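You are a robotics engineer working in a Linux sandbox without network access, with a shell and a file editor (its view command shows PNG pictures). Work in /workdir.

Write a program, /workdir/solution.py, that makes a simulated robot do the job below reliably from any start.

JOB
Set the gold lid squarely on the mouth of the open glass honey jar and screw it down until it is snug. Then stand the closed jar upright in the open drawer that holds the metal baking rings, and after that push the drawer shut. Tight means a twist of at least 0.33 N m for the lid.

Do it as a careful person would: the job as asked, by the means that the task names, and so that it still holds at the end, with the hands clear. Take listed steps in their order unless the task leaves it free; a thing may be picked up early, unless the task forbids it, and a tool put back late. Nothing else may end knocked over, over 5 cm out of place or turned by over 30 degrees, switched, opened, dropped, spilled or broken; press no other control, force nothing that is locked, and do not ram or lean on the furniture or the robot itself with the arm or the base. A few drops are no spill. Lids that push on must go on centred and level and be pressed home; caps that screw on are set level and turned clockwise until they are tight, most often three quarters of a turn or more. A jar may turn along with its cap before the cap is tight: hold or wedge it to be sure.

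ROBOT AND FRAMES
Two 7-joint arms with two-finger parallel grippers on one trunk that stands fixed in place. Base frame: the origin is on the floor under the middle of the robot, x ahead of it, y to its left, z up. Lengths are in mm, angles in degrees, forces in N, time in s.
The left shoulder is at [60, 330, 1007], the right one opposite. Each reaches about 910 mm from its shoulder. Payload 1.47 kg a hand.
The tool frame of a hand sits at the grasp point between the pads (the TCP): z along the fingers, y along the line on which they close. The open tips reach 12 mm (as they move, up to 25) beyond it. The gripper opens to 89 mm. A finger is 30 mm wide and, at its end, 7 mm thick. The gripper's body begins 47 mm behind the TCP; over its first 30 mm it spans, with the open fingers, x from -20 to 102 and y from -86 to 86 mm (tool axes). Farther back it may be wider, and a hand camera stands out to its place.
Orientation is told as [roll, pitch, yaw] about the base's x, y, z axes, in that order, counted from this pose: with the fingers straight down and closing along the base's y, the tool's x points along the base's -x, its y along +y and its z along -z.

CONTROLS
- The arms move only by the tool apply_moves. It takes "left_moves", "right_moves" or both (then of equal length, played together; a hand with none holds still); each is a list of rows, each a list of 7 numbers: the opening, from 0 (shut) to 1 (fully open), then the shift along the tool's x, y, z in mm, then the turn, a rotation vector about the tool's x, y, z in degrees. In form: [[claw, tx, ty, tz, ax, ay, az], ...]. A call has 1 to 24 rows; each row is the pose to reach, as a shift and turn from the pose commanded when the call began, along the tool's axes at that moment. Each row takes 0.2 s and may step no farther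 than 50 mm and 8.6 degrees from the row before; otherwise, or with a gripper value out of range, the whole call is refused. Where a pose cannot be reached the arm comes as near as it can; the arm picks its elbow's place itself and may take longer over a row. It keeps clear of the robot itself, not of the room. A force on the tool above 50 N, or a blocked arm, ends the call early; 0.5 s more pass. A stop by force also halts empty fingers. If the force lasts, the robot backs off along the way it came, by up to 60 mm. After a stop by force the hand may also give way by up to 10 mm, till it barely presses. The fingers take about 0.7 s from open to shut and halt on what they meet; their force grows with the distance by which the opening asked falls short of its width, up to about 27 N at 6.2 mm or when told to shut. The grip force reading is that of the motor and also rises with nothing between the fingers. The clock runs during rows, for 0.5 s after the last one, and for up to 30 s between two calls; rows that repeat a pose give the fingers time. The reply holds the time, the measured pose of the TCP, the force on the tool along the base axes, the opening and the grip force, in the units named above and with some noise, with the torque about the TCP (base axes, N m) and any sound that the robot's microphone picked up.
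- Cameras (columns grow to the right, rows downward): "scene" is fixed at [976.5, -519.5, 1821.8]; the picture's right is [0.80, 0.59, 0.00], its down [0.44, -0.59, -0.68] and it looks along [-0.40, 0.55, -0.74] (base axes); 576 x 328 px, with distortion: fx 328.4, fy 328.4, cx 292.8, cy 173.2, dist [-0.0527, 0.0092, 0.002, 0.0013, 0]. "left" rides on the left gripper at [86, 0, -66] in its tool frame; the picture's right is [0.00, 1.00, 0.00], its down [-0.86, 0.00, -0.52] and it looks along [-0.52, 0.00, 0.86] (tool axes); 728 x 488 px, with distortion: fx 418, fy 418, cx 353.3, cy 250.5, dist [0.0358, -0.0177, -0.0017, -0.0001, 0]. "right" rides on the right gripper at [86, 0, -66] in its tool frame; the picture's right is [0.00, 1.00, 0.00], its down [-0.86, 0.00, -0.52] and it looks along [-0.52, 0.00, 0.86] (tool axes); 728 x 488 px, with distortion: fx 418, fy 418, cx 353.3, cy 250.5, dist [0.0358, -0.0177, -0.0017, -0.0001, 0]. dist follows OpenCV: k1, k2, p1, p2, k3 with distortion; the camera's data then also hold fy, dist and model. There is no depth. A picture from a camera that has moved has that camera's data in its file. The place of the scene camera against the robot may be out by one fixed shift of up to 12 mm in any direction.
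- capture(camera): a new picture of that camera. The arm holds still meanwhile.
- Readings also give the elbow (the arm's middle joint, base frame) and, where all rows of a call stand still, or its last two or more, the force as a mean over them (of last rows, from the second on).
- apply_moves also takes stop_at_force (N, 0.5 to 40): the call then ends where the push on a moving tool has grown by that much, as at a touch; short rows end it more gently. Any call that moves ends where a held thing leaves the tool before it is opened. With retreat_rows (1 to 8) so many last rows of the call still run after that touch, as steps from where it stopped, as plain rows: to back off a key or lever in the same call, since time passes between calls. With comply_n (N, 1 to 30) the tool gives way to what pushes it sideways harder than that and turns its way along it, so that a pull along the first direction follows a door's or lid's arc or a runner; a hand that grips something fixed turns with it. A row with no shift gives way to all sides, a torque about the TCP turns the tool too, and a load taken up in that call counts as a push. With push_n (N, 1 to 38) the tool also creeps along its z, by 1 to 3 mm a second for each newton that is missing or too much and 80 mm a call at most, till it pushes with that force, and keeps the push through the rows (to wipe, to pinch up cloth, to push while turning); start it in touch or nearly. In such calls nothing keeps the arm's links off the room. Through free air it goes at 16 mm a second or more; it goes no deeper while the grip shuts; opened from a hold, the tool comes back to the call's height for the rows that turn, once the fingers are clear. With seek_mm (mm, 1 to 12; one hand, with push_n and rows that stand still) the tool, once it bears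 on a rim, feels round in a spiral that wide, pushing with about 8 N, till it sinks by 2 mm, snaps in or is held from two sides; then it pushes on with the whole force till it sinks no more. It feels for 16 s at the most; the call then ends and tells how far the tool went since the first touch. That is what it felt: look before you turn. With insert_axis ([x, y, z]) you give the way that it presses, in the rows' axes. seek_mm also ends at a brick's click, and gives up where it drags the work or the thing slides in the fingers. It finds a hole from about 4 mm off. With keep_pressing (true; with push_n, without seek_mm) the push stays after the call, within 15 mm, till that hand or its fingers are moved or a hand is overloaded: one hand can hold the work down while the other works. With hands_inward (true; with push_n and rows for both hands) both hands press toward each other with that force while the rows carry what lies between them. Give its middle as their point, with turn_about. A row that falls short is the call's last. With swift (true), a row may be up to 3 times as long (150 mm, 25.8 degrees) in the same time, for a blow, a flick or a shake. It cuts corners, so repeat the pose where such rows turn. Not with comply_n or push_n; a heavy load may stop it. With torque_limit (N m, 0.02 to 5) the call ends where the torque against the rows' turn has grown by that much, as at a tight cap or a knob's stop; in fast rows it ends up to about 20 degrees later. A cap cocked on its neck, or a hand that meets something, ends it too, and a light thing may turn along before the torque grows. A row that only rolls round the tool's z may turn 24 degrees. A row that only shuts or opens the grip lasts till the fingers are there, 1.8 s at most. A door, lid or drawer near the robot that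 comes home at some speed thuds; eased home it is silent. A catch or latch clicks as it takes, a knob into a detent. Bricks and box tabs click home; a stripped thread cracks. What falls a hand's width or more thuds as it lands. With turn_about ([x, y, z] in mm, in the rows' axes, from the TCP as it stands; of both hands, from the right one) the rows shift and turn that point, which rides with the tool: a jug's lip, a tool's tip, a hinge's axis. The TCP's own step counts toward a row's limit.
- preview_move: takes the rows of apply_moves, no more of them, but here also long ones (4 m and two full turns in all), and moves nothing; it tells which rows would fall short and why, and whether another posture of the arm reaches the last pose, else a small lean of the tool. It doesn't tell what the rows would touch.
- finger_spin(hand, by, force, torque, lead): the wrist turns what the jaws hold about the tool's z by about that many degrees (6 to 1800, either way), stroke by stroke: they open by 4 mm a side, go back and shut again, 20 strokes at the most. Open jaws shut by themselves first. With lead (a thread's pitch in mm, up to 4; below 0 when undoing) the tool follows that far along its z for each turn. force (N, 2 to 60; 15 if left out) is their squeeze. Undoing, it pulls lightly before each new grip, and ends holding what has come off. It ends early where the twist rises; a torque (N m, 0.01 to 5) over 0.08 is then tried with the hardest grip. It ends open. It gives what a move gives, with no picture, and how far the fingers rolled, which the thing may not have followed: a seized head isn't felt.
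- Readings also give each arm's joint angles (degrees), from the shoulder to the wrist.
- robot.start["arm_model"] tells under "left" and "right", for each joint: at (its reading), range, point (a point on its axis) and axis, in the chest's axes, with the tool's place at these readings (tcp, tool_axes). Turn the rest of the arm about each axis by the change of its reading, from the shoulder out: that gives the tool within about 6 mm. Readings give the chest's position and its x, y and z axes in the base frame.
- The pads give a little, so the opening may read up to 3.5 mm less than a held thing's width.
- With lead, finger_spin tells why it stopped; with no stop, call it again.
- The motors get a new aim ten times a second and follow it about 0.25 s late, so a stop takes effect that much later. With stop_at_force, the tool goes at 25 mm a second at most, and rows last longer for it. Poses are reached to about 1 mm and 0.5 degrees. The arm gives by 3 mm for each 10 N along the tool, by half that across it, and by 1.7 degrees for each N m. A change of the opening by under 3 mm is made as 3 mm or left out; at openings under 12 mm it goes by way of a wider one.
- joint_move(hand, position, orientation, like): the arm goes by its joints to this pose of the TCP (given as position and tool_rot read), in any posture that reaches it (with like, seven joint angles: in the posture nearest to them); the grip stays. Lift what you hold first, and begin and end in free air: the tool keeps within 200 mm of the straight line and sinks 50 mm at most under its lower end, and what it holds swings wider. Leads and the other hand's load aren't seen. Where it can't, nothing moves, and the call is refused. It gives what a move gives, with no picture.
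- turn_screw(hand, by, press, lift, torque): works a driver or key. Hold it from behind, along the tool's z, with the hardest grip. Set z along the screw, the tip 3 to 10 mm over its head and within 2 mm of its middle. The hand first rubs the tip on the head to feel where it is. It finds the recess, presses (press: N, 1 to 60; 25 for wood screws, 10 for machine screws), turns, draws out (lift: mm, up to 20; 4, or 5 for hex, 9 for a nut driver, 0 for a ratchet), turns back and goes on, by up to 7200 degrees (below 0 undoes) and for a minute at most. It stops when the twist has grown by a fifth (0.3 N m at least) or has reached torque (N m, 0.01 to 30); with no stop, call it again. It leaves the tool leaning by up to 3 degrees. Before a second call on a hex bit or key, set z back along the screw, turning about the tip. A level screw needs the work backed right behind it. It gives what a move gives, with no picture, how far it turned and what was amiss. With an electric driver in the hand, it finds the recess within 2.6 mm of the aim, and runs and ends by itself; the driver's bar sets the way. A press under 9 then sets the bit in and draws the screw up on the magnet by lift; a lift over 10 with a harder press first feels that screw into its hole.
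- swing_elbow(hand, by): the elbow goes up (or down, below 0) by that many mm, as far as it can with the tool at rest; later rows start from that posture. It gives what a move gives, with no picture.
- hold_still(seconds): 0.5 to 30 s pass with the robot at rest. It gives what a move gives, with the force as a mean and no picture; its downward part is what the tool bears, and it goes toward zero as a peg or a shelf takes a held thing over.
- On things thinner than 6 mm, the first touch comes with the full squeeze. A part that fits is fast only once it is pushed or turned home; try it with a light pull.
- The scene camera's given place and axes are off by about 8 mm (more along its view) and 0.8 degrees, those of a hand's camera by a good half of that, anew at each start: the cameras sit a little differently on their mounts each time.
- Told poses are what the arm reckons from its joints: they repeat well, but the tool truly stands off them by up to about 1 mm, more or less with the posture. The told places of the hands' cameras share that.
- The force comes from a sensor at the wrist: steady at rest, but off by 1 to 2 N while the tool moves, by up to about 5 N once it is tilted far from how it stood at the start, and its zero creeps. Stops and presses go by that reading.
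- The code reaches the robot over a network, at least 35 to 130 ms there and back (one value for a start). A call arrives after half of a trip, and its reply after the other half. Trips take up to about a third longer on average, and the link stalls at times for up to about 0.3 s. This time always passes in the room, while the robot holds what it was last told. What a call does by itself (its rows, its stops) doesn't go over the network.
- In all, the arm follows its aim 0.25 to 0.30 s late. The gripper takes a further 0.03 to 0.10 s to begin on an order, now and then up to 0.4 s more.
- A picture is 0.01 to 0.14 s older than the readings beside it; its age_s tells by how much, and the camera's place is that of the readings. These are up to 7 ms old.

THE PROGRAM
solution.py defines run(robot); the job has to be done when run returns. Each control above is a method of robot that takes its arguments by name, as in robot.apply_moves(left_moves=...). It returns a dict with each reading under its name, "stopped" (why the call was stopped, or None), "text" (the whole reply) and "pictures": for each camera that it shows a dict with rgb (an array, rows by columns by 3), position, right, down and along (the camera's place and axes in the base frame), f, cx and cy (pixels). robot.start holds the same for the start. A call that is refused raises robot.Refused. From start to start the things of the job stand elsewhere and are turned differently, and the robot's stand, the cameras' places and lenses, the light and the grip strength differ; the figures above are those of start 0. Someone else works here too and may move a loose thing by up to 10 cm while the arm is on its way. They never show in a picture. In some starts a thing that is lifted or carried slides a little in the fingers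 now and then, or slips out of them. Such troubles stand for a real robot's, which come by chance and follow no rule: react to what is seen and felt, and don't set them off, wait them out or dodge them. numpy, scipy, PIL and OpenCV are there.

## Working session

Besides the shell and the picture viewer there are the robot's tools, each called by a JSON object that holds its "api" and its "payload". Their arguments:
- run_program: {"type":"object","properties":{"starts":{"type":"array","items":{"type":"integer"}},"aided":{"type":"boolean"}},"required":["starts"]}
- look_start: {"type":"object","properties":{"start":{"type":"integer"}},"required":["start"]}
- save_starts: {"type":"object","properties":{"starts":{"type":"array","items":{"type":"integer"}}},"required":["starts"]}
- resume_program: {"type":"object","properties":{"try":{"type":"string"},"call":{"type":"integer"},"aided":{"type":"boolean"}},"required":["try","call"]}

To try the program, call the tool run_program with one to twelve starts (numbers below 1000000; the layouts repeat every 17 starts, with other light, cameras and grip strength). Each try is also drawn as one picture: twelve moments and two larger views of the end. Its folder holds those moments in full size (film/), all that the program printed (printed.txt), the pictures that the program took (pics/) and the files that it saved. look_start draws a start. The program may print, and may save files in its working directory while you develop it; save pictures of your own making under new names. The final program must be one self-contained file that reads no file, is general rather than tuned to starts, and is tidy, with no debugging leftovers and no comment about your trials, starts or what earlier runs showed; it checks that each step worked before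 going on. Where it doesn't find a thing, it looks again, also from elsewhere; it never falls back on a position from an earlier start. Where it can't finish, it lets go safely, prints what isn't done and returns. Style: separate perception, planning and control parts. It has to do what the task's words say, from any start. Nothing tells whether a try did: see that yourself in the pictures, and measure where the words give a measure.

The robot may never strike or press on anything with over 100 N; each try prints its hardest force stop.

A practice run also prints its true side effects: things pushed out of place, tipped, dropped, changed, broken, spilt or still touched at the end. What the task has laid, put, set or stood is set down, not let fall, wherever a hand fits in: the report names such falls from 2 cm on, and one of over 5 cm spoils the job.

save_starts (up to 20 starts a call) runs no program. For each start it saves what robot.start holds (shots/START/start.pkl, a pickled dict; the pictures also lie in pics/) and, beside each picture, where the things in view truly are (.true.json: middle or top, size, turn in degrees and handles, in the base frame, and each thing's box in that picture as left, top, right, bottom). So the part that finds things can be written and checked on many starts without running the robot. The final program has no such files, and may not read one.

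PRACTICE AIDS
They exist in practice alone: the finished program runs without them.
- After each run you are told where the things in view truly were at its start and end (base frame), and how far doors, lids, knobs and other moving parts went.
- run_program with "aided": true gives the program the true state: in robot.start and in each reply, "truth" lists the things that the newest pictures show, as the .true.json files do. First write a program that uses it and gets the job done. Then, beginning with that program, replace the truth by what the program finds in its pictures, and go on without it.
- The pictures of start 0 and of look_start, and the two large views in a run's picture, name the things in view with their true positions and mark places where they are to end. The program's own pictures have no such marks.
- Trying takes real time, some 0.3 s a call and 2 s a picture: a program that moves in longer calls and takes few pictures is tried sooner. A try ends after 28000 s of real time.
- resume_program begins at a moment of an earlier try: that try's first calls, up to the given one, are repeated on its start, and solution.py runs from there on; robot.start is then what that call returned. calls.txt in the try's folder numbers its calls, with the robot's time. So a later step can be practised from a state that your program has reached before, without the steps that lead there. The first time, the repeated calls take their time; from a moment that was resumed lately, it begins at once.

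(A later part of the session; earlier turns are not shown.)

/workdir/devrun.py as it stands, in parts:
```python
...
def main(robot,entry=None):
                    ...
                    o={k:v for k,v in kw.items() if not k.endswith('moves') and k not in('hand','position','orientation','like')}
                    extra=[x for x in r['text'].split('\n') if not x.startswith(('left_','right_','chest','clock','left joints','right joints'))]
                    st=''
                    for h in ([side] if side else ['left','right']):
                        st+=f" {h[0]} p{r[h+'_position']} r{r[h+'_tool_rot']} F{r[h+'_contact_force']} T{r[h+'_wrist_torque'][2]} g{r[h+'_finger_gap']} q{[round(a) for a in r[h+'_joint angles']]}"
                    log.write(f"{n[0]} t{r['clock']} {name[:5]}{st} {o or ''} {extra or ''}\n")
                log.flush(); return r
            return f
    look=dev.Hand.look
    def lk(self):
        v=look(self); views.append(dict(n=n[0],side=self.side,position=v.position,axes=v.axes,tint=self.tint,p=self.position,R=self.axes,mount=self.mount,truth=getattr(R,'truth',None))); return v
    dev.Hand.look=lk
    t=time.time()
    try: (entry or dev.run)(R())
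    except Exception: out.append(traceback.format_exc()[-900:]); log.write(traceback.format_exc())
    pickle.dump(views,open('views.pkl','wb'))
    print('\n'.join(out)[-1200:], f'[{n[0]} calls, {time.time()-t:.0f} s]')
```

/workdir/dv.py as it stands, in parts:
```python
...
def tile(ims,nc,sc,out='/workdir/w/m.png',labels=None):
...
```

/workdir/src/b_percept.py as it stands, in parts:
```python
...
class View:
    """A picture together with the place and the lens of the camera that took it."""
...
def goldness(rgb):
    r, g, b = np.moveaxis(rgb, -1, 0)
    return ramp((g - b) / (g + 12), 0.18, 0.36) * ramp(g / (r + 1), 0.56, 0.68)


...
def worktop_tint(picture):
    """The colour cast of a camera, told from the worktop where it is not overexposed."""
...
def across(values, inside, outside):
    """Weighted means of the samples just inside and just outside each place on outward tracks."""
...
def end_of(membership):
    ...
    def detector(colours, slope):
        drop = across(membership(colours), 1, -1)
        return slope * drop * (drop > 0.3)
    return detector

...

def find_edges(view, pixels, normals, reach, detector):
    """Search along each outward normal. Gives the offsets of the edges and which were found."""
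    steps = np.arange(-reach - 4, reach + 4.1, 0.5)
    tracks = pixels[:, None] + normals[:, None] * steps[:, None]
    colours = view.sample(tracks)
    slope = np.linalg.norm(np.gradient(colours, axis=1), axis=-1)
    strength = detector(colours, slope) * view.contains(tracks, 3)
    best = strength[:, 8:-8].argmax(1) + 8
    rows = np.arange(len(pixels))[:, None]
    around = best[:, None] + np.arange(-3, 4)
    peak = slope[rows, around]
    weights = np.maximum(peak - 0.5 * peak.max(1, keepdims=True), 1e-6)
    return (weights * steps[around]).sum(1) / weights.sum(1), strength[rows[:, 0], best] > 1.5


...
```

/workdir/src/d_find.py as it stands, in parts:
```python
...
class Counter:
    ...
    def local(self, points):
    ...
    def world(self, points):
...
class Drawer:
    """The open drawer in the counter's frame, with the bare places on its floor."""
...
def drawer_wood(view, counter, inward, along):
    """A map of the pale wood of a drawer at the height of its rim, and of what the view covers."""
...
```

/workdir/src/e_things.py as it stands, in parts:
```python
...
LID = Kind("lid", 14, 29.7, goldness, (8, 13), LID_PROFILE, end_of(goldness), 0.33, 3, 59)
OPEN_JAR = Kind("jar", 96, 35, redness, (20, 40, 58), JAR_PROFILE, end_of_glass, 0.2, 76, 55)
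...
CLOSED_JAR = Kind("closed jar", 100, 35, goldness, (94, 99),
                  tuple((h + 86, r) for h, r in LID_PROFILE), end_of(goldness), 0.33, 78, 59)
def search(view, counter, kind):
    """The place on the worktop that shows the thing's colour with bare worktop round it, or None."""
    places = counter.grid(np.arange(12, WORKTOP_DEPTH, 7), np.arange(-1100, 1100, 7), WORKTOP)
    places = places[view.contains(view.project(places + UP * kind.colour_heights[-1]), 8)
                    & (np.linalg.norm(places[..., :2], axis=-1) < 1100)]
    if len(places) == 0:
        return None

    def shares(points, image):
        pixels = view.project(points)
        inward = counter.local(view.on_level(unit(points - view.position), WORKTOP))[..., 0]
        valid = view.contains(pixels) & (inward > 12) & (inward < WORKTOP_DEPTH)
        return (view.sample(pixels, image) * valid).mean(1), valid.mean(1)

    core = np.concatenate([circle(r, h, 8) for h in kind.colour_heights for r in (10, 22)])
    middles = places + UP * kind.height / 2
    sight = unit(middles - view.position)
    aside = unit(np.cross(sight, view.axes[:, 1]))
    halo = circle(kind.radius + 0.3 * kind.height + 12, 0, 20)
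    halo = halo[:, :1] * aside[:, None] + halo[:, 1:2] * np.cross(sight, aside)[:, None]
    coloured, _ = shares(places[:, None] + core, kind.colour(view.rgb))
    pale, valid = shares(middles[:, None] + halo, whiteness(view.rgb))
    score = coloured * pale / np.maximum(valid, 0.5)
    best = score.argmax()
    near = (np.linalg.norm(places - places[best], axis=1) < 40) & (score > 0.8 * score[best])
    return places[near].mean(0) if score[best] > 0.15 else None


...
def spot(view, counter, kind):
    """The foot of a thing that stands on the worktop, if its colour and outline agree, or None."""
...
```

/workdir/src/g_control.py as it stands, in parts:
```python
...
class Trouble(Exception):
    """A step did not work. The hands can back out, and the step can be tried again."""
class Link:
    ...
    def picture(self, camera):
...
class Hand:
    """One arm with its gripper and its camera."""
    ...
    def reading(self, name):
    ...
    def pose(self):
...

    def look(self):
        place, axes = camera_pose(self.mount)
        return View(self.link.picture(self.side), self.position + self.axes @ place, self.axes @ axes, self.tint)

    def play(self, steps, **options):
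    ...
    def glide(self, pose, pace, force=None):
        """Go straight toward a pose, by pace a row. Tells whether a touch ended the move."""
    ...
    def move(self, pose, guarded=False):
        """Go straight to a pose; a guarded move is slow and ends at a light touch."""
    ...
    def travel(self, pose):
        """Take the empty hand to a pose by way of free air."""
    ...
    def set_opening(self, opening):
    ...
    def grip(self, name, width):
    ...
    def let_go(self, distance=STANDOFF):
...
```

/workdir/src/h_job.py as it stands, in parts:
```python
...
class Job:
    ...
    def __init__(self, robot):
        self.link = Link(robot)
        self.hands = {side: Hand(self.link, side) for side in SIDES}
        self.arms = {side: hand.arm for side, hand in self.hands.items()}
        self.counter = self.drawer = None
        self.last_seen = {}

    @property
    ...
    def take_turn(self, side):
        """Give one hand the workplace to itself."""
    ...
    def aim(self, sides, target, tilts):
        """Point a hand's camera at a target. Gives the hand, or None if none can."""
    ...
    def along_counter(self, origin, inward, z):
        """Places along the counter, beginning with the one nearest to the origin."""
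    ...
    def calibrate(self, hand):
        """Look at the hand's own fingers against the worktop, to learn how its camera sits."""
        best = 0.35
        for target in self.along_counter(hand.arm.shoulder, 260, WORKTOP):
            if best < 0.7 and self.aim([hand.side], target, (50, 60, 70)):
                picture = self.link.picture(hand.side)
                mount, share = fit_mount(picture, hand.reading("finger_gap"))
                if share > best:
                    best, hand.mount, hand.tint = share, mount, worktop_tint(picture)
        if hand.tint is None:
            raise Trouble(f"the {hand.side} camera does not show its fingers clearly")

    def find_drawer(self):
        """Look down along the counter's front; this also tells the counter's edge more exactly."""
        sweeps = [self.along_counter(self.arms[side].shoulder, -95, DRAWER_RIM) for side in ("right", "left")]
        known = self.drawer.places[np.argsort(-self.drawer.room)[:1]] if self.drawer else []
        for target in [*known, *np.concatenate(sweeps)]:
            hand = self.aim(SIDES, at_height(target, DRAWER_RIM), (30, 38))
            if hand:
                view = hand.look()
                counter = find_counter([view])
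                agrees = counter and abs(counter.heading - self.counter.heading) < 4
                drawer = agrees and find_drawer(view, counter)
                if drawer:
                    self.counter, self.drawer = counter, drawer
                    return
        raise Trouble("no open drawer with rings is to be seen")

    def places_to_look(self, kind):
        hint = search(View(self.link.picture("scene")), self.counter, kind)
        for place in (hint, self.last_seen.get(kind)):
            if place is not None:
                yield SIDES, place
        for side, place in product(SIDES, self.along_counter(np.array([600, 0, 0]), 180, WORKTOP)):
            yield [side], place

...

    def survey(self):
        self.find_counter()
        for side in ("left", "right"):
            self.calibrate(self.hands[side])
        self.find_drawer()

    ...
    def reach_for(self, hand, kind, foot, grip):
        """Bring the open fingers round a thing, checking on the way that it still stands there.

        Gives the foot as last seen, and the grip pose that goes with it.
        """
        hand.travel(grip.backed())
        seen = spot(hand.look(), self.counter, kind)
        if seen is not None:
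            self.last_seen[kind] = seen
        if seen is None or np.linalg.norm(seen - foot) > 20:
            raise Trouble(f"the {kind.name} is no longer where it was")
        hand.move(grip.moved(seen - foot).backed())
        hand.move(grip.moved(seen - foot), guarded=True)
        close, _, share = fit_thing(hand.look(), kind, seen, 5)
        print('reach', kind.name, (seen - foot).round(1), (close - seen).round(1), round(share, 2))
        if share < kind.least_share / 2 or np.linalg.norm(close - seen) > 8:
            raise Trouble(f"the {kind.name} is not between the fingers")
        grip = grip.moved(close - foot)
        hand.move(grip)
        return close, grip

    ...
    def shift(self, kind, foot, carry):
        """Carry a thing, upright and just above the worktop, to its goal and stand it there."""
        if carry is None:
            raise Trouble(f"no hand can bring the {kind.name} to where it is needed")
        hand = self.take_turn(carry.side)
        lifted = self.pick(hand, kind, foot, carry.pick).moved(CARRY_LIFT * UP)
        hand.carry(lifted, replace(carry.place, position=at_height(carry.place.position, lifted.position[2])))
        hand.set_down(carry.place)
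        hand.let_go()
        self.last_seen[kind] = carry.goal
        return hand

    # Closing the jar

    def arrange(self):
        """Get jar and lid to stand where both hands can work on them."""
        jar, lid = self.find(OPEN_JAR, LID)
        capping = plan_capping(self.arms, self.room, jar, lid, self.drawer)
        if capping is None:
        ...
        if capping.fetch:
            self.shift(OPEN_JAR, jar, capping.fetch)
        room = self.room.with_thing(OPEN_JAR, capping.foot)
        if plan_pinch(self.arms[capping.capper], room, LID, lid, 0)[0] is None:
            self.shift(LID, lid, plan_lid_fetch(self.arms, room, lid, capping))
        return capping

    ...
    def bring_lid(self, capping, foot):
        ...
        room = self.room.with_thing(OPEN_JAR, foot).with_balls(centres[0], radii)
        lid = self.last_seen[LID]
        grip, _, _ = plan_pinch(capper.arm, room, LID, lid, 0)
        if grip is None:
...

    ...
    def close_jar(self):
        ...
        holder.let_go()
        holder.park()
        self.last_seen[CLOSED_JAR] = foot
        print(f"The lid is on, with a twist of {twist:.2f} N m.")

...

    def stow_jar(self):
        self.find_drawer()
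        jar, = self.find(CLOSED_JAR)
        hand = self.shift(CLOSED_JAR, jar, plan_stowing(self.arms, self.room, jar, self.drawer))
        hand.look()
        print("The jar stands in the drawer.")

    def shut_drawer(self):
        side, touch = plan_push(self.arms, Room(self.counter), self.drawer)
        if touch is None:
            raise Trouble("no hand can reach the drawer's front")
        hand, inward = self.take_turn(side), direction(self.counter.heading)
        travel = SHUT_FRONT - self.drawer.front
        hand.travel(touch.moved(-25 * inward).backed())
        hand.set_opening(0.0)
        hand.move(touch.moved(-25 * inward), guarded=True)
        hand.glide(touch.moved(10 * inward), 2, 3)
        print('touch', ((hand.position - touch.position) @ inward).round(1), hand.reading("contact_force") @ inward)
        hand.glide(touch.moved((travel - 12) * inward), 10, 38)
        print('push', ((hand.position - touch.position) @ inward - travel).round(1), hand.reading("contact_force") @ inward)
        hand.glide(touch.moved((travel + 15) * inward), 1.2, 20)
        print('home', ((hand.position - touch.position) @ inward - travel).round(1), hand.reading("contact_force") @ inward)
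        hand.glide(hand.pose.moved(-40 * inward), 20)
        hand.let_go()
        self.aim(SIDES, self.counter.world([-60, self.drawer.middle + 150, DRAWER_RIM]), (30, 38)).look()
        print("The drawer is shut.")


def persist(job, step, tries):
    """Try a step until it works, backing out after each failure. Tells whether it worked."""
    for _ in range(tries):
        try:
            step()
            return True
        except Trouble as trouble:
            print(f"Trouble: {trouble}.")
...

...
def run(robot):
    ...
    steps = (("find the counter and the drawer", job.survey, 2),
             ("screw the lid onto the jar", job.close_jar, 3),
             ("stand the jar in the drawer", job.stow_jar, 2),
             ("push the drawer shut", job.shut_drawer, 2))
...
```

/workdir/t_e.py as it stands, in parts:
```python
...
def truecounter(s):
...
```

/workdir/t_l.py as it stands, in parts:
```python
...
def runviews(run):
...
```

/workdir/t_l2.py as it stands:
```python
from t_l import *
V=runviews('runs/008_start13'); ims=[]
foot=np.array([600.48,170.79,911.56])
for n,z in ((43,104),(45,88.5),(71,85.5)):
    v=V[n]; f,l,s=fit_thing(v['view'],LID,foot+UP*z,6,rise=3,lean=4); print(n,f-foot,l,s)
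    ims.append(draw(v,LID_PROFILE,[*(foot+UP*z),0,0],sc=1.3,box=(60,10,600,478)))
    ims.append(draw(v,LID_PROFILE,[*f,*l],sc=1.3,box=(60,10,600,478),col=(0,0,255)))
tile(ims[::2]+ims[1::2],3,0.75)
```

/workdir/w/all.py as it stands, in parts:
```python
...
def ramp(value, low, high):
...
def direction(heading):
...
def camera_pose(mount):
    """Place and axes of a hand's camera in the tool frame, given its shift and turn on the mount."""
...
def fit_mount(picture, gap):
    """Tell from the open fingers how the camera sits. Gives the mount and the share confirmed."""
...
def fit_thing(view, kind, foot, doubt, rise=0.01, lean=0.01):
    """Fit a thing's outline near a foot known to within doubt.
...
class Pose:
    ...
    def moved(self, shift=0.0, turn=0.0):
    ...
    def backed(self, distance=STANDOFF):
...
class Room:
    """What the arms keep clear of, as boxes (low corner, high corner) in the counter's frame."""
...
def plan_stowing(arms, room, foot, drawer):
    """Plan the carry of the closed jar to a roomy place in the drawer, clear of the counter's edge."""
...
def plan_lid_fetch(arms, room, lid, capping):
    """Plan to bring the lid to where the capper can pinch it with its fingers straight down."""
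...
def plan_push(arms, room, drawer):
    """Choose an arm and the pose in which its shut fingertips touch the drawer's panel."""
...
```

View /workdir/w/m.png

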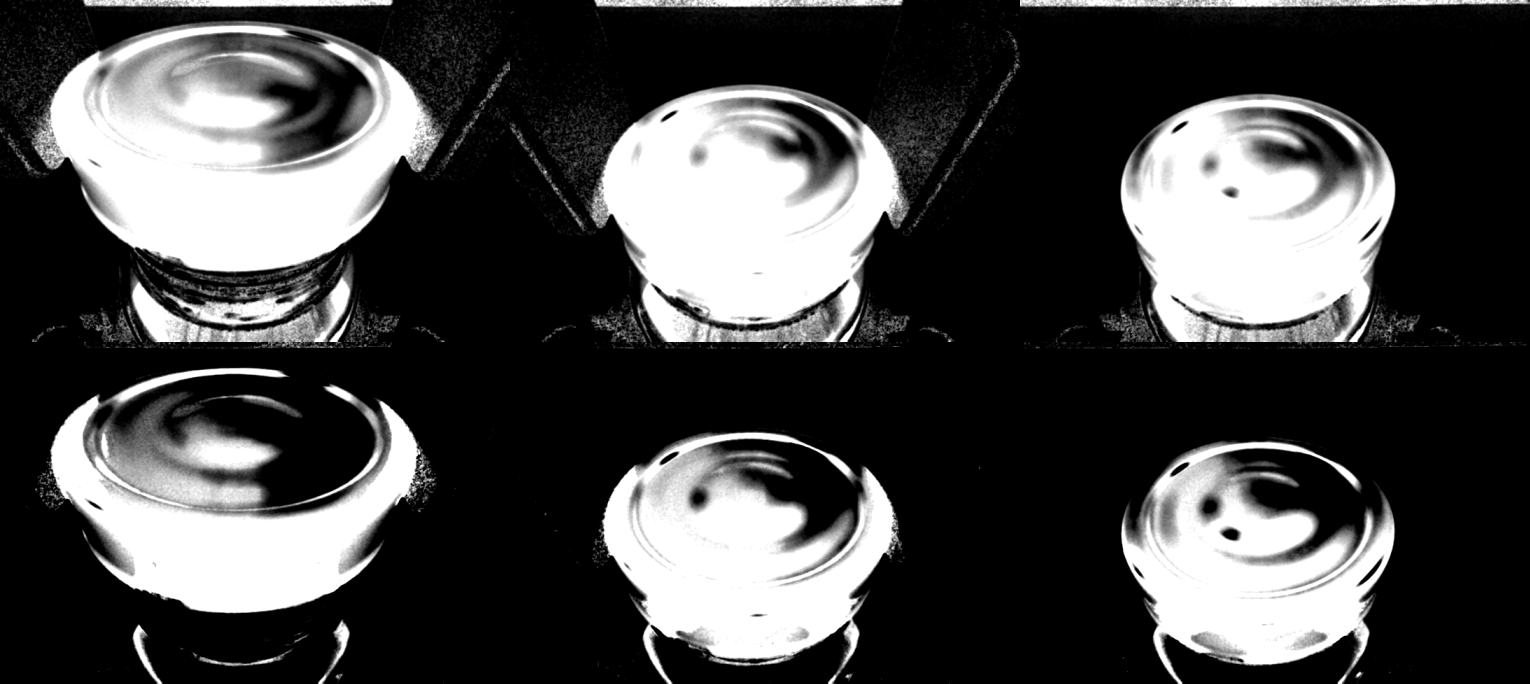

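```bash
cd /workdir && python3 - <<'E'
s=open('src/b_percept.py').read()
s=s.replace('''    r, g, b = np.moveaxis(rgb, -1, 0)
    return ramp((g - b) / (g + 12), 0.18, 0.36) * ramp(g / (r + 1), 0.56, 0.68)
''','''    """1 for the lid's metal, whose yellow pales where it is overexposed."""
    r, g, b = np.moveaxis(rgb, -1, 0)
    yellow = (g - b) / (g + 12)
    strong, glaring = ramp(yellow, 0.18, 0.36), ramp(yellow, 0.03, 0.12) * ramp(r, 205, 235)
    return np.maximum(strong, glaring) * ramp(g / (r + 1), 0.56, 0.68)
''')
open('src/b_percept.py','w').write(s)
E
python3 t_l2.py; cat t_s.py; python3 t_s.py
```

```text
43 [ -0.25   0.32 103.89] [-1.8   1.67] 0.45161290322580644
45 [ 0.25  0.58 87.93] [-0.6  1.8] 0.5483870967741935
71 [-0.29  1.   85.06] [0.02 1.6 ] 0.6048387096774194
from t_e import *
def lidpos(s):
    T=truecounter(s); return at_height(np.array([*DD[s%17],0])+T.axes@[94,425,0],910)
for s in range(17):
    st=start(s); V=[View(st['pictures'][c]) for c in('scene','left','right')]; C=find_counter(V); out=[]
    for kind,tr in((LID,lidpos(s)),(OPEN_JAR,np.array([*truth(s)['honey jar']['centre'][:2],910]))):
        for v in V:
            search.dbg=0;t=time.time(); p=search(v,C,kind); out.append(f"{'--' if p is None else round(np.linalg.norm(p-tr))}({search.dbg:.2f})")
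        out.append('|')
    print(s,*out,round(time.time()-t,2))
for s in S:
    X,M=calibrated(s); C=truecounter(s)
    for kind,tr in((LID,lidpos(s)),(OPEN_JAR,np.array([*truth(s)['honey jar']['centre'][:2],910]))):
        out=[]
        for x in X:
            v=cview(x,M); search.dbg=0; p=search(v,C,kind)
            if p is None: 
                if v.contains(v.project(tr+UP*kind.height/2),20): out.append(f"{x['tag']}:MISS({search.dbg:.2f})")
                continue
            f,_,sh=fit_thing(v,kind,p,15)
            out.append(f"{x['tag']}:({search.dbg:.2f}){np.linalg.norm(p-tr):.0f}>{np.linalg.norm(f-tr):.1f}/{sh:.2f}")
        print(s,kind.name,*out)
0 19(0.00) 14(0.00) 11(0.00) | 24(0.00) --(0.00) 72(0.00) | 0.05
1 22(0.00) 3(0.00) 3(0.00) | 39(0.00) 10(0.00) 17(0.00) | 0.07
2 35(0.00) 7(0.00) 336(0.00) | 25(0.00) 8(0.00) --(0.00) | 0.04
3 476(0.00) 17(0.00) 15(0.00) | 13(0.00) 13(0.00) 25(0.00) | 0.05
4 16(0.00) 7(0.00) 18(0.00) | 32(0.00) 20(0.00) --(0.00) | 0.05
5 23(0.00) 18(0.00) 26(0.00) | 13(0.00) --(0.00) 80(0.00) | 0.04
6 13(0.00) 5(0.00) 18(0.00) | 13(0.00) 14(0.00) 16(0.00) | 0.05
7 21(0.00) 7(0.00) --(0.00) | 43(0.00) 44(0.00) 20(0.00) | 0.05
8 34(0.00) 4(0.00) --(0.00) | 46(0.00) 12(0.00) 44(0.00) | 0.04
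9 16(0.00) 12(0.00) 23(0.00) | 10(0.00) 5(0.00) 33(0.00) | 0.05
10 10(0.00) 15(0.00) 24(0.00) | 21(0.00) --(0.00) 21(0.00) | 0.05
11 55(0.00) 4(0.00) 166(0.00) | 81(0.00) 23(0.00) 24(0.00) | 0.04
12 6(0.00) 1(0.00) 22(0.00) | 1304(0.00) 13(0.00) --(0.00) | 0.05
13 31(0.00) 19(0.00) --(0.00) | 25(0.00) 10(0.00) 7(0.00) | 0.05
14 16(0.00) 9(0.00) 26(0.00) | 21(0.00) 15(0.00) 45(0.00) | 0.06
15 10(0.00) 6(0.00) 10(0.00) | 18(0.00) 10(0.00) 29(0.00) | 0.05
16 2(0.00) --(0.00) 4(0.00) | 14(0.00) --(0.00) --(0.00) | 0.06
1 lid lidfar:(0.00)5>2.6/0.86 jar:(0.00)2>1.1/0.99 jar:(0.00)4>1.1/0.90 jar:(0.00)5>0.9/0.72 white:(0.00)1>1.8/0.83
1 jar lidfar:(0.00)8>2.2/0.75 jar:(0.00)3>0.5/0.51 jar:(0.00)6>0.7/0.42 jar:(0.00)9>0.5/0.40 drawer:(0.00)10>0.9/0.42 white:(0.00)9>3.5/0.07
4 lid lidfar:(0.00)1>0.7/0.68 jar:(0.00)30>50.9/0.00 white:(0.00)3>0.9/0.81
4 jar jar:(0.00)3>1.0/0.60 jar:(0.00)6>0.5/0.55 jar:(0.00)7>0.8/0.34 white:(0.00)6>0.7/0.82
7 lid lidfar:(0.00)1>0.8/0.67 lid:(0.00)1>0.9/0.70 lid:(0.00)3>0.8/0.62 lid:(0.00)3>0.4/0.89 lid:(0.00)8>0.4/0.74 lid:(0.00)2>0.7/0.90 lid:(0.00)1>0.6/0.70 lid:(0.00)0>0.6/0.86 lid:(0.00)1>0.9/0.73 lid:(0.00)1>1.0/0.75 white:(0.00)3>0.7/0.81
7 jar lid:(0.00)77>77.2/0.00 lid:(0.00)47>46.5/0.00 jar:(0.00)6>0.3/0.64 jar:(0.00)5>0.3/0.65 jar:(0.00)7>0.5/0.34 white:(0.00)11>0.3/0.55
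9 lid lidfar:(0.00)3>0.5/0.71 lid:(0.00)1>0.4/0.61 lid:(0.00)2>0.4/0.66 lid:(0.00)1>0.6/0.89 lid:(0.00)5>0.6/0.80 lid:(0.00)2>0.4/0.74 lid:(0.00)1>0.4/0.70 lid:(0.00)3>0.5/0.74 lid:(0.00)2>0.3/0.57 lid:(0.00)1>0.2/0.69 white:(0.00)1>1.1/0.85
9 jar jar:(0.00)3>0.8/0.63 jar:(0.00)5>0.1/0.73 jar:(0.00)3>0.2/0.60 drawer:(0.00)10>1.0/0.38 white:(0.00)1>0.5/0.73
10 lid lidfar:(0.00)1>3.0/0.50 lid:(0.00)1>0.7/0.74 lid:(0.00)4>0.9/0.65 lid:(0.00)2>0.4/0.89 lid:(0.00)7>0.4/0.57 lid:(0.00)1>0.6/0.85 lid:(0.00)5>0.8/0.69 lid:(0.00)2>0.8/0.85 lid:(0.00)3>0.8/0.66 lid:(0.00)1>1.1/0.73 jar:(0.00)424>423.7/0.00 white:(0.00)0>2.7/0.73
10 jar jar:(0.00)3>0.6/0.59 jar:(0.00)4>0.2/0.58 jar:(0.00)8>0.5/0.43 white:(0.00)12>1.7/0.57
12 lid lidfar:(0.00)1>0.6/0.78 lid:(0.00)2>0.8/0.72 lid:(0.00)3>1.1/0.69 lid:(0.00)2>0.8/0.70 lid:(0.00)10>1.0/0.48 lid:(0.00)3>0.6/0.69 lid:(0.00)3>0.6/0.66 lid:(0.00)0>1.3/0.57 lid:(0.00)1>0.2/0.58 lid:(0.00)2>1.1/0.61 white:(0.00)0>2.6/0.73
12 jar lid:(0.00)88>87.6/0.00 jar:(0.00)3>1.6/0.56 jar:(0.00)6>0.6/0.39 jar:(0.00)8>1.2/0.29 white:(0.00)8>3.1/0.57
14 lid lidfar:(0.00)1>1.3/0.74 lid:(0.00)3>1.2/0.55 lid:(0.00)3>0.9/0.65 lid:(0.00)3>0.5/0.84 lid:(0.00)3>0.6/0.90 lid:(0.00)3>0.7/0.86 lid:(0.00)3>0.8/0.67 lid:(0.00)2>0.8/0.85 lid:(0.00)1>1.2/0.71 lid:(0.00)1>1.5/0.67 white:(0.00)1>2.3/0.81
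14 jar jar:(0.00)3>1.3/0.63 jar:(0.00)4>0.6/0.46 jar:(0.00)5>1.3/0.37 drawer:(0.00)7>0.9/0.42 white:(0.00)2>0.7/0.46
15 lid lidfar:(0.00)2>2.1/0.74 lid:(0.00)2>1.3/0.68 lid:(0.00)3>1.0/0.70 lid:(0.00)4>0.5/0.88 lid:(0.00)6>0.2/0.64 lid:(0.00)4>0.5/0.77 lid:(0.00)2>0.4/0.55 lid:(0.00)3>0.1/0.66 lid:(0.00)2>0.8/0.67 lid:(0.00)2>1.8/0.64 drawer:(0.00)219>214.1/0.22 white:(0.00)1>0.7/0.84
15 jar jar:(0.00)3>1.4/0.72 jar:(0.00)9>0.4/0.62 jar:(0.00)8>0.1/0.36 drawer:(0.00)19>2.1/0.29 white:(0.00)3>0.9/0.66
```

View /workdir/w/m.png

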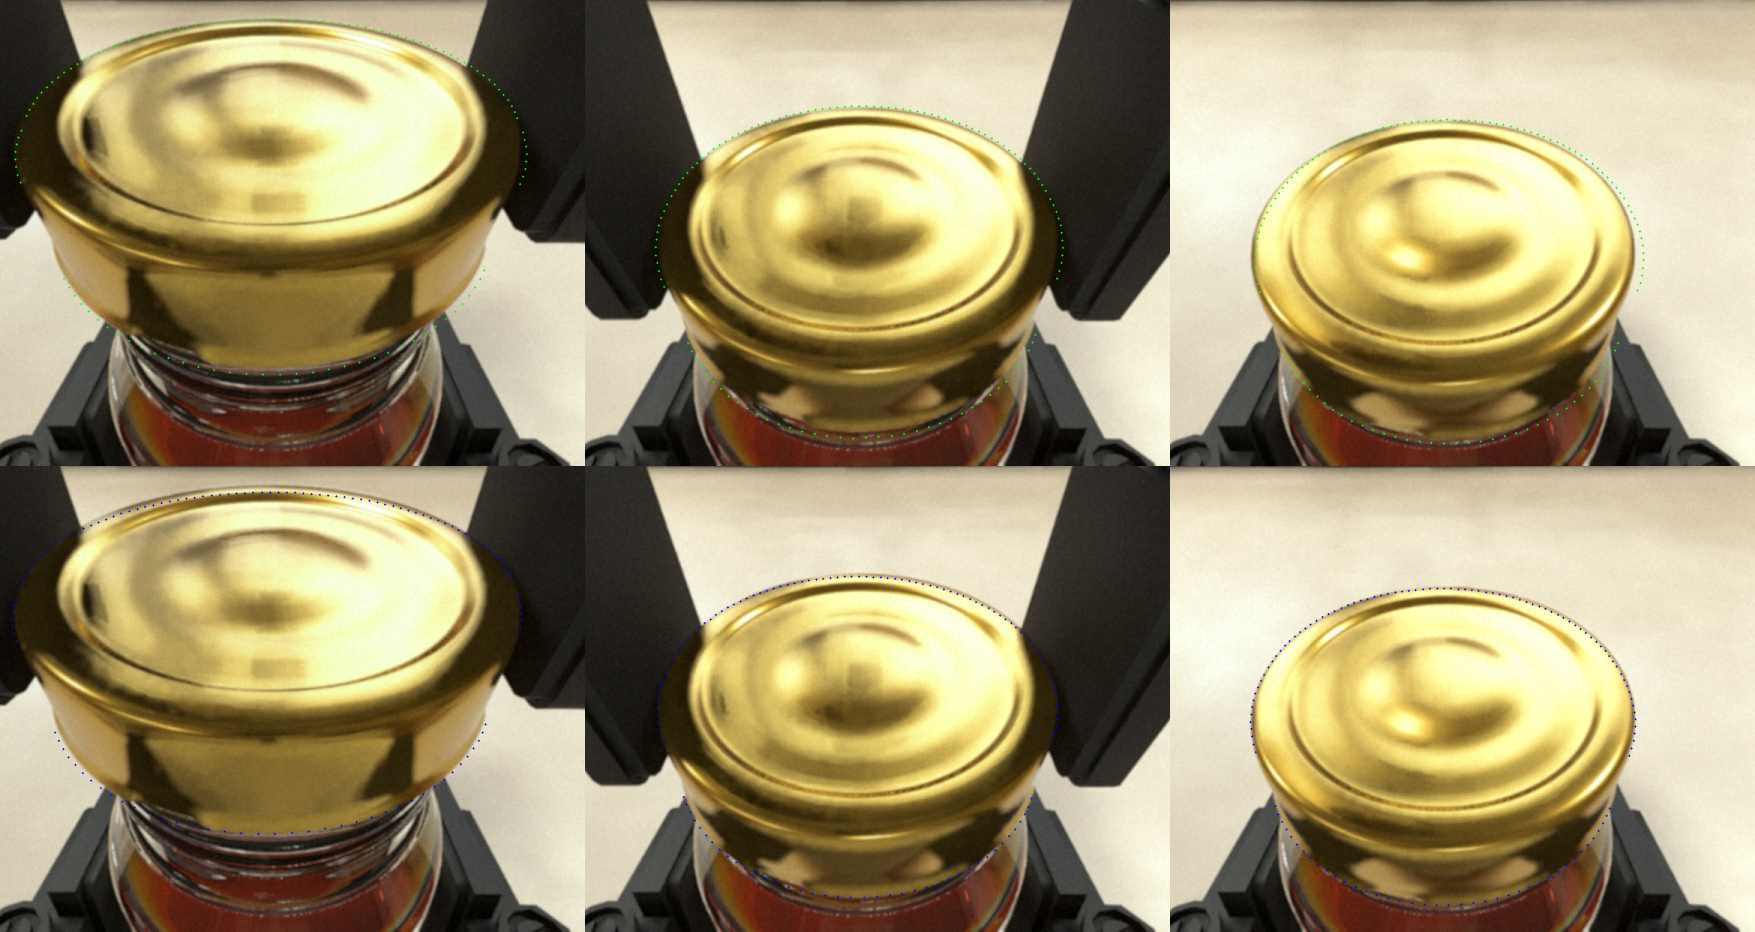

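```bash
cd /workdir && python3 - <<'E'
s=open('src/b_percept.py').read()
s=s.replace('''        drop = across(membership(colours), 1, -1)
        return slope * drop * (drop > 0.3)
''','''        member = membership(colours)
        drop = across(member, 1, -1)
        return slope * drop * (drop > 0.3) * (across(member, 0, 1) < 0.35)
''')
open('src/b_percept.py','w').write(s)
E
python3 t_l2.py; python3 t_s.py | tail -16 | grep lid\ | sed 's/(0.00)//g' | grep '^[0-9]* lid' | cut -c1-200; cat > t_l4.py <<'E'
from t_l import *
V=runviews('runs/008_start13'); ims=[]
for n in (3,6): print(fit_mount(V[n]['pic'],88.8) if n in V else n)
v=V[97]; f,l,s=fit_thing(v['view'],CLOSED_JAR,np.array([542,10,739.]),6,rise=3,lean=4); print(f,l,s)
tile([v['pic']['rgb'],(goldness(v['view'].rgb)*255).astype(np.uint8),V[111]['pic']['rgb'],V[79]['pic']['rgb']],2,0.8)
E
python3 t_l4.py
```

```text
43 [  0.03   0.49 103.91] [-0.63  1.2 ] 0.47580645161290325
45 [ 0.23  0.73 87.8 ] [-0.83  1.34] 0.4959349593495935
71 [-0.29  1.   85.06] [-0.03  1.63] 0.6209677419354839
1 lid lidfar:5>2.6/0.90 jar:2>1.1/0.99 jar:4>1.1/0.90 jar:5>0.9/0.71 white:1>1.8/0.83
4 lid lidfar:1>0.7/0.68 jar:30>43.5/0.00 white:3>0.9/0.81
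7 lid lidfar:1>0.8/0.69 lid:1>0.9/0.69 lid:3>0.8/0.64 lid:3>0.4/0.89 lid:8>0.4/0.74 lid:2>0.7/0.90 lid:1>0.6/0.70 lid:0>0.6/0.86 lid:1>0.9/0.73 lid:1>1.0/0.75 white:3>0.7/0.81
9 lid lidfar:3>0.5/0.71 lid:1>0.4/0.61 lid:2>0.4/0.67 lid:1>0.6/0.89 lid:5>0.6/0.80 lid:2>0.4/0.76 lid:1>0.4/0.69 lid:3>0.5/0.75 lid:2>0.3/0.61 lid:1>0.2/0.68 white:1>1.1/0.82
10 lid lidfar:1>0.9/0.75 lid:1>0.7/0.74 lid:4>0.9/0.67 lid:2>0.4/0.89 lid:7>0.4/0.57 lid:1>0.6/0.84 lid:5>0.8/0.70 lid:2>0.8/0.85 lid:3>0.7/0.67 lid:1>1.1/0.71 jar:424>423.7/0.00 white:0>2.7/0.73
12 lid lidfar:1>0.6/0.78 lid:2>0.8/0.74 lid:3>1.1/0.69 lid:2>0.8/0.70 lid:10>1.0/0.47 lid:3>0.6/0.70 lid:3>0.6/0.66 lid:0>1.3/0.58 lid:1>0.2/0.60 lid:2>1.1/0.61 white:0>2.6/0.73
14 lid lidfar:1>1.3/0.74 lid:3>1.2/0.55 lid:3>0.9/0.65 lid:3>0.5/0.84 lid:3>0.6/0.90 lid:3>0.7/0.86 lid:3>0.8/0.68 lid:2>0.8/0.85 lid:1>1.2/0.72 lid:1>1.5/0.66 white:1>2.3/0.82
15 lid lidfar:2>2.1/0.74 lid:2>1.3/0.68 lid:3>1.0/0.70 lid:4>0.5/0.88 lid:6>0.2/0.64 lid:4>0.5/0.77 lid:2>0.4/0.56 lid:3>0.1/0.65 lid:2>0.8/0.67 lid:2>1.8/0.64 drawer:219>214.1/0.22 white:1>0.7/0.84
3
6
[555.1   11.35 740.29] [ 0.79 -7.85] 0.3770491803278688
```

View /workdir/w/m.png

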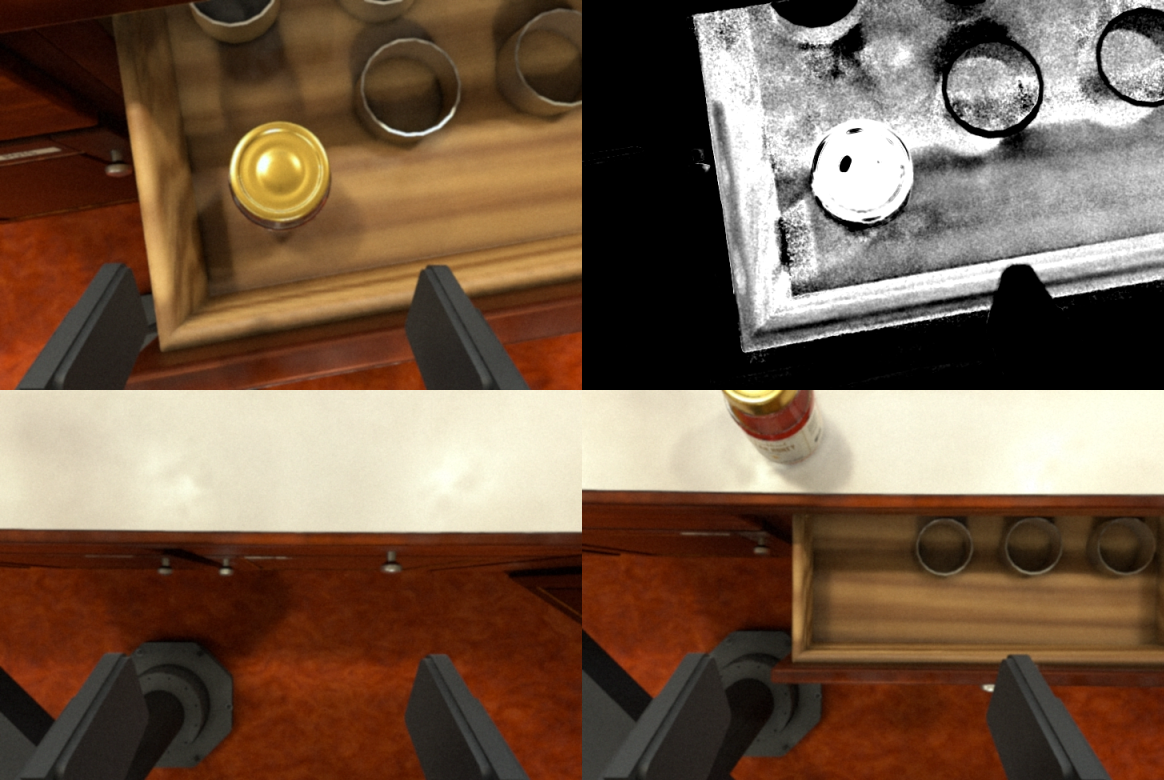

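```bash
cd /workdir && python3 - <<'E'
def sub(f,a,b):
    s=open(f).read(); assert s.count(a)==1,(f,a,s.count(a)); open(f,'w').write(s.replace(a,b))
sub('src/b_percept.py','''def find_edges(''','''def end_of_shine(colours, slope):
    """Responds where something bright ends before a darker ground."""
    drop = across(np.log(colours[..., 1] + 20), 1, -1)
    return slope * drop * (drop > 0.15)


def find_edges(''')
sub('src/e_things.py','''78, 59)
''','''78, 59)
STOWED_JAR = replace(CLOSED_JAR, detector=end_of_shine)
''')
sub('src/e_things.py','''                    & (np.linalg.norm(places[..., :2], axis=-1) < 1100)]''','''                    & (np.linalg.norm(places[..., :2], axis=-1) < 1100) & (places[..., 0] > 150)]''')
sub('src/d_find.py','''def find_drawer(''','''def stands_out(view, counter, drawer):
    """Whether any of the drawer's pale wood shows before the counter's edge."""
    wood, seen = drawer_wood(view, counter, np.arange(drawer.front - 10, -10, 2.0),
                             drawer.middle + np.arange(-240, 241, 4.0))
    return ((wood * seen).sum(1) > 0.5 * np.maximum(seen.sum(1), 20)).sum() > 3


def find_drawer(''')
sub('src/g_control.py','''    def look(self):
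        place, axes = camera_pose(self.mount)
        return View(self.link.picture(self.side), self.position + self.axes @ place, self.axes @ axes, self.tint)
''','''    def view_of(self, picture):
        place, axes = camera_pose(self.mount)
        return View(picture, self.position + self.axes @ place, self.axes @ axes, self.tint)

    def look(self):
        return self.view_of(self.link.picture(self.side))
''')
J='src/h_job.py'
sub(J,'''        self.last_seen = {}
''','''        self.things = [OPEN_JAR, LID]
        self.places, self.lost = {}, set()
''')
sub(J,'''                    best, hand.mount, hand.tint = share, mount, worktop_tint(picture)
''','''                    best, hand.mount, hand.tint = share, mount, worktop_tint(picture)
                    self.note_things(hand.view_of(picture))
''')
s=open(J).read()
a=s.index('    def places_to_look'); b=s.index('    def survey')
s=s[:a]+'''    def note_things(self, view):
        """Remember where this view shows things on the worktop. Gives the kinds that it shows."""
        feet = {kind: spot(view, self.counter, kind) for kind in self.things}
        feet = {kind: foot for kind, foot in feet.items() if foot is not None}
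        self.places.update(feet)
        self.lost -= set(feet)
        return set(feet)

    def places_to_look(self, kind):
        if kind in self.places:
            yield SIDES, self.places[kind]
        hint = search(View(self.link.picture("scene")), self.counter, kind)
        if hint is not None:
            yield SIDES, hint
        for place, side in product(self.along_counter(np.array([600, 0, 0]), 180, WORKTOP), SIDES):
            yield [side], place

    def find(self, kind):
        """The foot of a thing on the worktop; it is looked for unless its place is known."""
        if kind in self.places and kind not in self.lost:
            return self.places[kind]
        for sides, place in self.places_to_look(kind):
            hand = self.aim(sides, place, (40, 50, 60, 70))
            if hand and kind in self.note_things(hand.look()):
                return self.places[kind]
        raise Trouble(f"the {kind.name} is not to be seen on the worktop")

'''+s[b:]
open(J,'w').write(s)
sub(J,'''        seen = spot(hand.look(), self.counter, kind)
        if seen is not None:
            self.last_seen[kind] = seen
        if seen is None or np.linalg.norm(seen - foot) > 20:
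            raise Trouble(f"the {kind.name} is no longer where it was")
        hand.move(grip.moved(seen - foot).backed())
''','''        self.lost.add(kind)
        if kind not in self.note_things(hand.look()) or np.linalg.norm(self.places[kind] - foot) > 20:
            raise Trouble(f"the {kind.name} is no longer where it was")
        seen = self.places[kind]
        self.lost.add(kind)
        if np.linalg.norm(seen - foot) > 4:
            hand.move(grip.moved(seen - foot).backed())
''')
sub(J,'''        self.last_seen[kind] = carry.goal
        return hand''','''        return hand

    def put_at(self, kind, foot):
        self.places[kind] = foot
        self.lost.discard(kind)''')
sub(J,'jar, lid = self.find(OPEN_JAR, LID)','jar, lid = self.find(OPEN_JAR), self.find(LID)')
sub(J,'''            self.shift(OPEN_JAR, jar, capping.fetch)
''','''            self.shift(OPEN_JAR, jar, capping.fetch)
            self.put_at(OPEN_JAR, capping.foot)
''')
sub(J,'''            self.shift(LID, lid, plan_lid_fetch(self.arms, room, lid, capping))
''','''            fetch = plan_lid_fetch(self.arms, room, lid, capping)
            self.shift(LID, lid, fetch)
            self.put_at(LID, fetch.goal)
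''')
sub(J,"lid = self.last_seen[LID]","lid = self.places[LID]")
sub(J,"        self.last_seen[CLOSED_JAR] = foot\n","        self.things = [CLOSED_JAR]\n        self.put_at(CLOSED_JAR, foot)\n")
s=open(J).read()
a=s.index('    def stow_jar'); b=s.index('def persist')
s=s[:a]+'''    def stow_jar(self):
        self.find_drawer()
        jar = self.find(CLOSED_JAR)
        carry = plan_stowing(self.arms, self.room, jar, self.drawer)
        hand = self.shift(CLOSED_JAR, jar, carry)
        foot, lean, share = fit_thing(hand.look(), STOWED_JAR, carry.goal, 6, rise=1)
        print('stowed', (foot - carry.goal).round(1), round(share, 2))
        print("The jar stands in the drawer.")

    def shut_drawer(self):
        side, touch = plan_push(self.arms, Room(self.counter), self.drawer)
        if touch is None:
            raise Trouble("no hand can reach the drawer's front")
        hand, inward = self.take_turn(side), direction(self.counter.heading)
        home = touch.moved((SHUT_FRONT - self.drawer.front) * inward)
        hand.travel(touch.moved(-25 * inward).backed())
        hand.set_opening(0.0)
        hand.move(touch.moved(-25 * inward), guarded=True)
        hand.glide(touch.moved(10 * inward), 2, 38)
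        print('touch', ((hand.position - home.position) @ inward).round(1), hand.reading("contact_force") @ inward)
        hand.glide(home.moved(-60 * inward), 10, 38)
        print('push', ((hand.position - home.position) @ inward).round(1), hand.reading("contact_force") @ inward)
        for d in (-40, -20, -10):
            hand.glide(home.moved(d * inward), 1.5, 38)
            print('push', ((hand.position - home.position) @ inward).round(1), hand.reading("contact_force") @ inward)
        hand.glide(home.moved(15 * inward), 1.2, 25)
        print('home', ((hand.position - home.position) @ inward).round(1), hand.reading("contact_force") @ inward)
        hand.glide(hand.pose.moved(-40 * inward), 20)
        hand.let_go()
        view = self.aim(SIDES, self.counter.world([-60, self.drawer.middle + 150, DRAWER_RIM]), (30, 38)).look()
        print('out', stands_out(view, self.counter, self.drawer))
        print("The drawer is shut.")


'''+s[b:]
s=s.replace('job.close_jar, 3','job.close_jar, 5').replace('job.stow_jar, 2','job.stow_jar, 4')
open(J,'w').write(s)
sub('devrun.py','''    look=dev.Hand.look
    def lk(self):
        v=look(self);''','''    look=dev.Hand.view_of
    def lk(self,pic):
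        v=look(self,pic);''')
sub('devrun.py','dev.Hand.look=lk','dev.Hand.view_of=lk')
E
cat > t_l4.py <<'E'
from t_l import *
V=runviews('runs/008_start13'); C=truecounter(13); dr=Drawer(C.local(np.array([771,-14,0.]))[1],-188,None,None)
v=V[97]; print(fit_thing(v['view'],STOWED_JAR,np.array([540,8,739.]),6,rise=1))
print(stands_out(V[111]['view'],C,dr),stands_out(V[79]['view'],C,dr))
E
python3 t_l4.py; grep -n "last_seen" src/*.py
```

```text
(array([542.62,  10.88, 736.58]), array([-0., -0.]), np.float64(1.0))
False True
```

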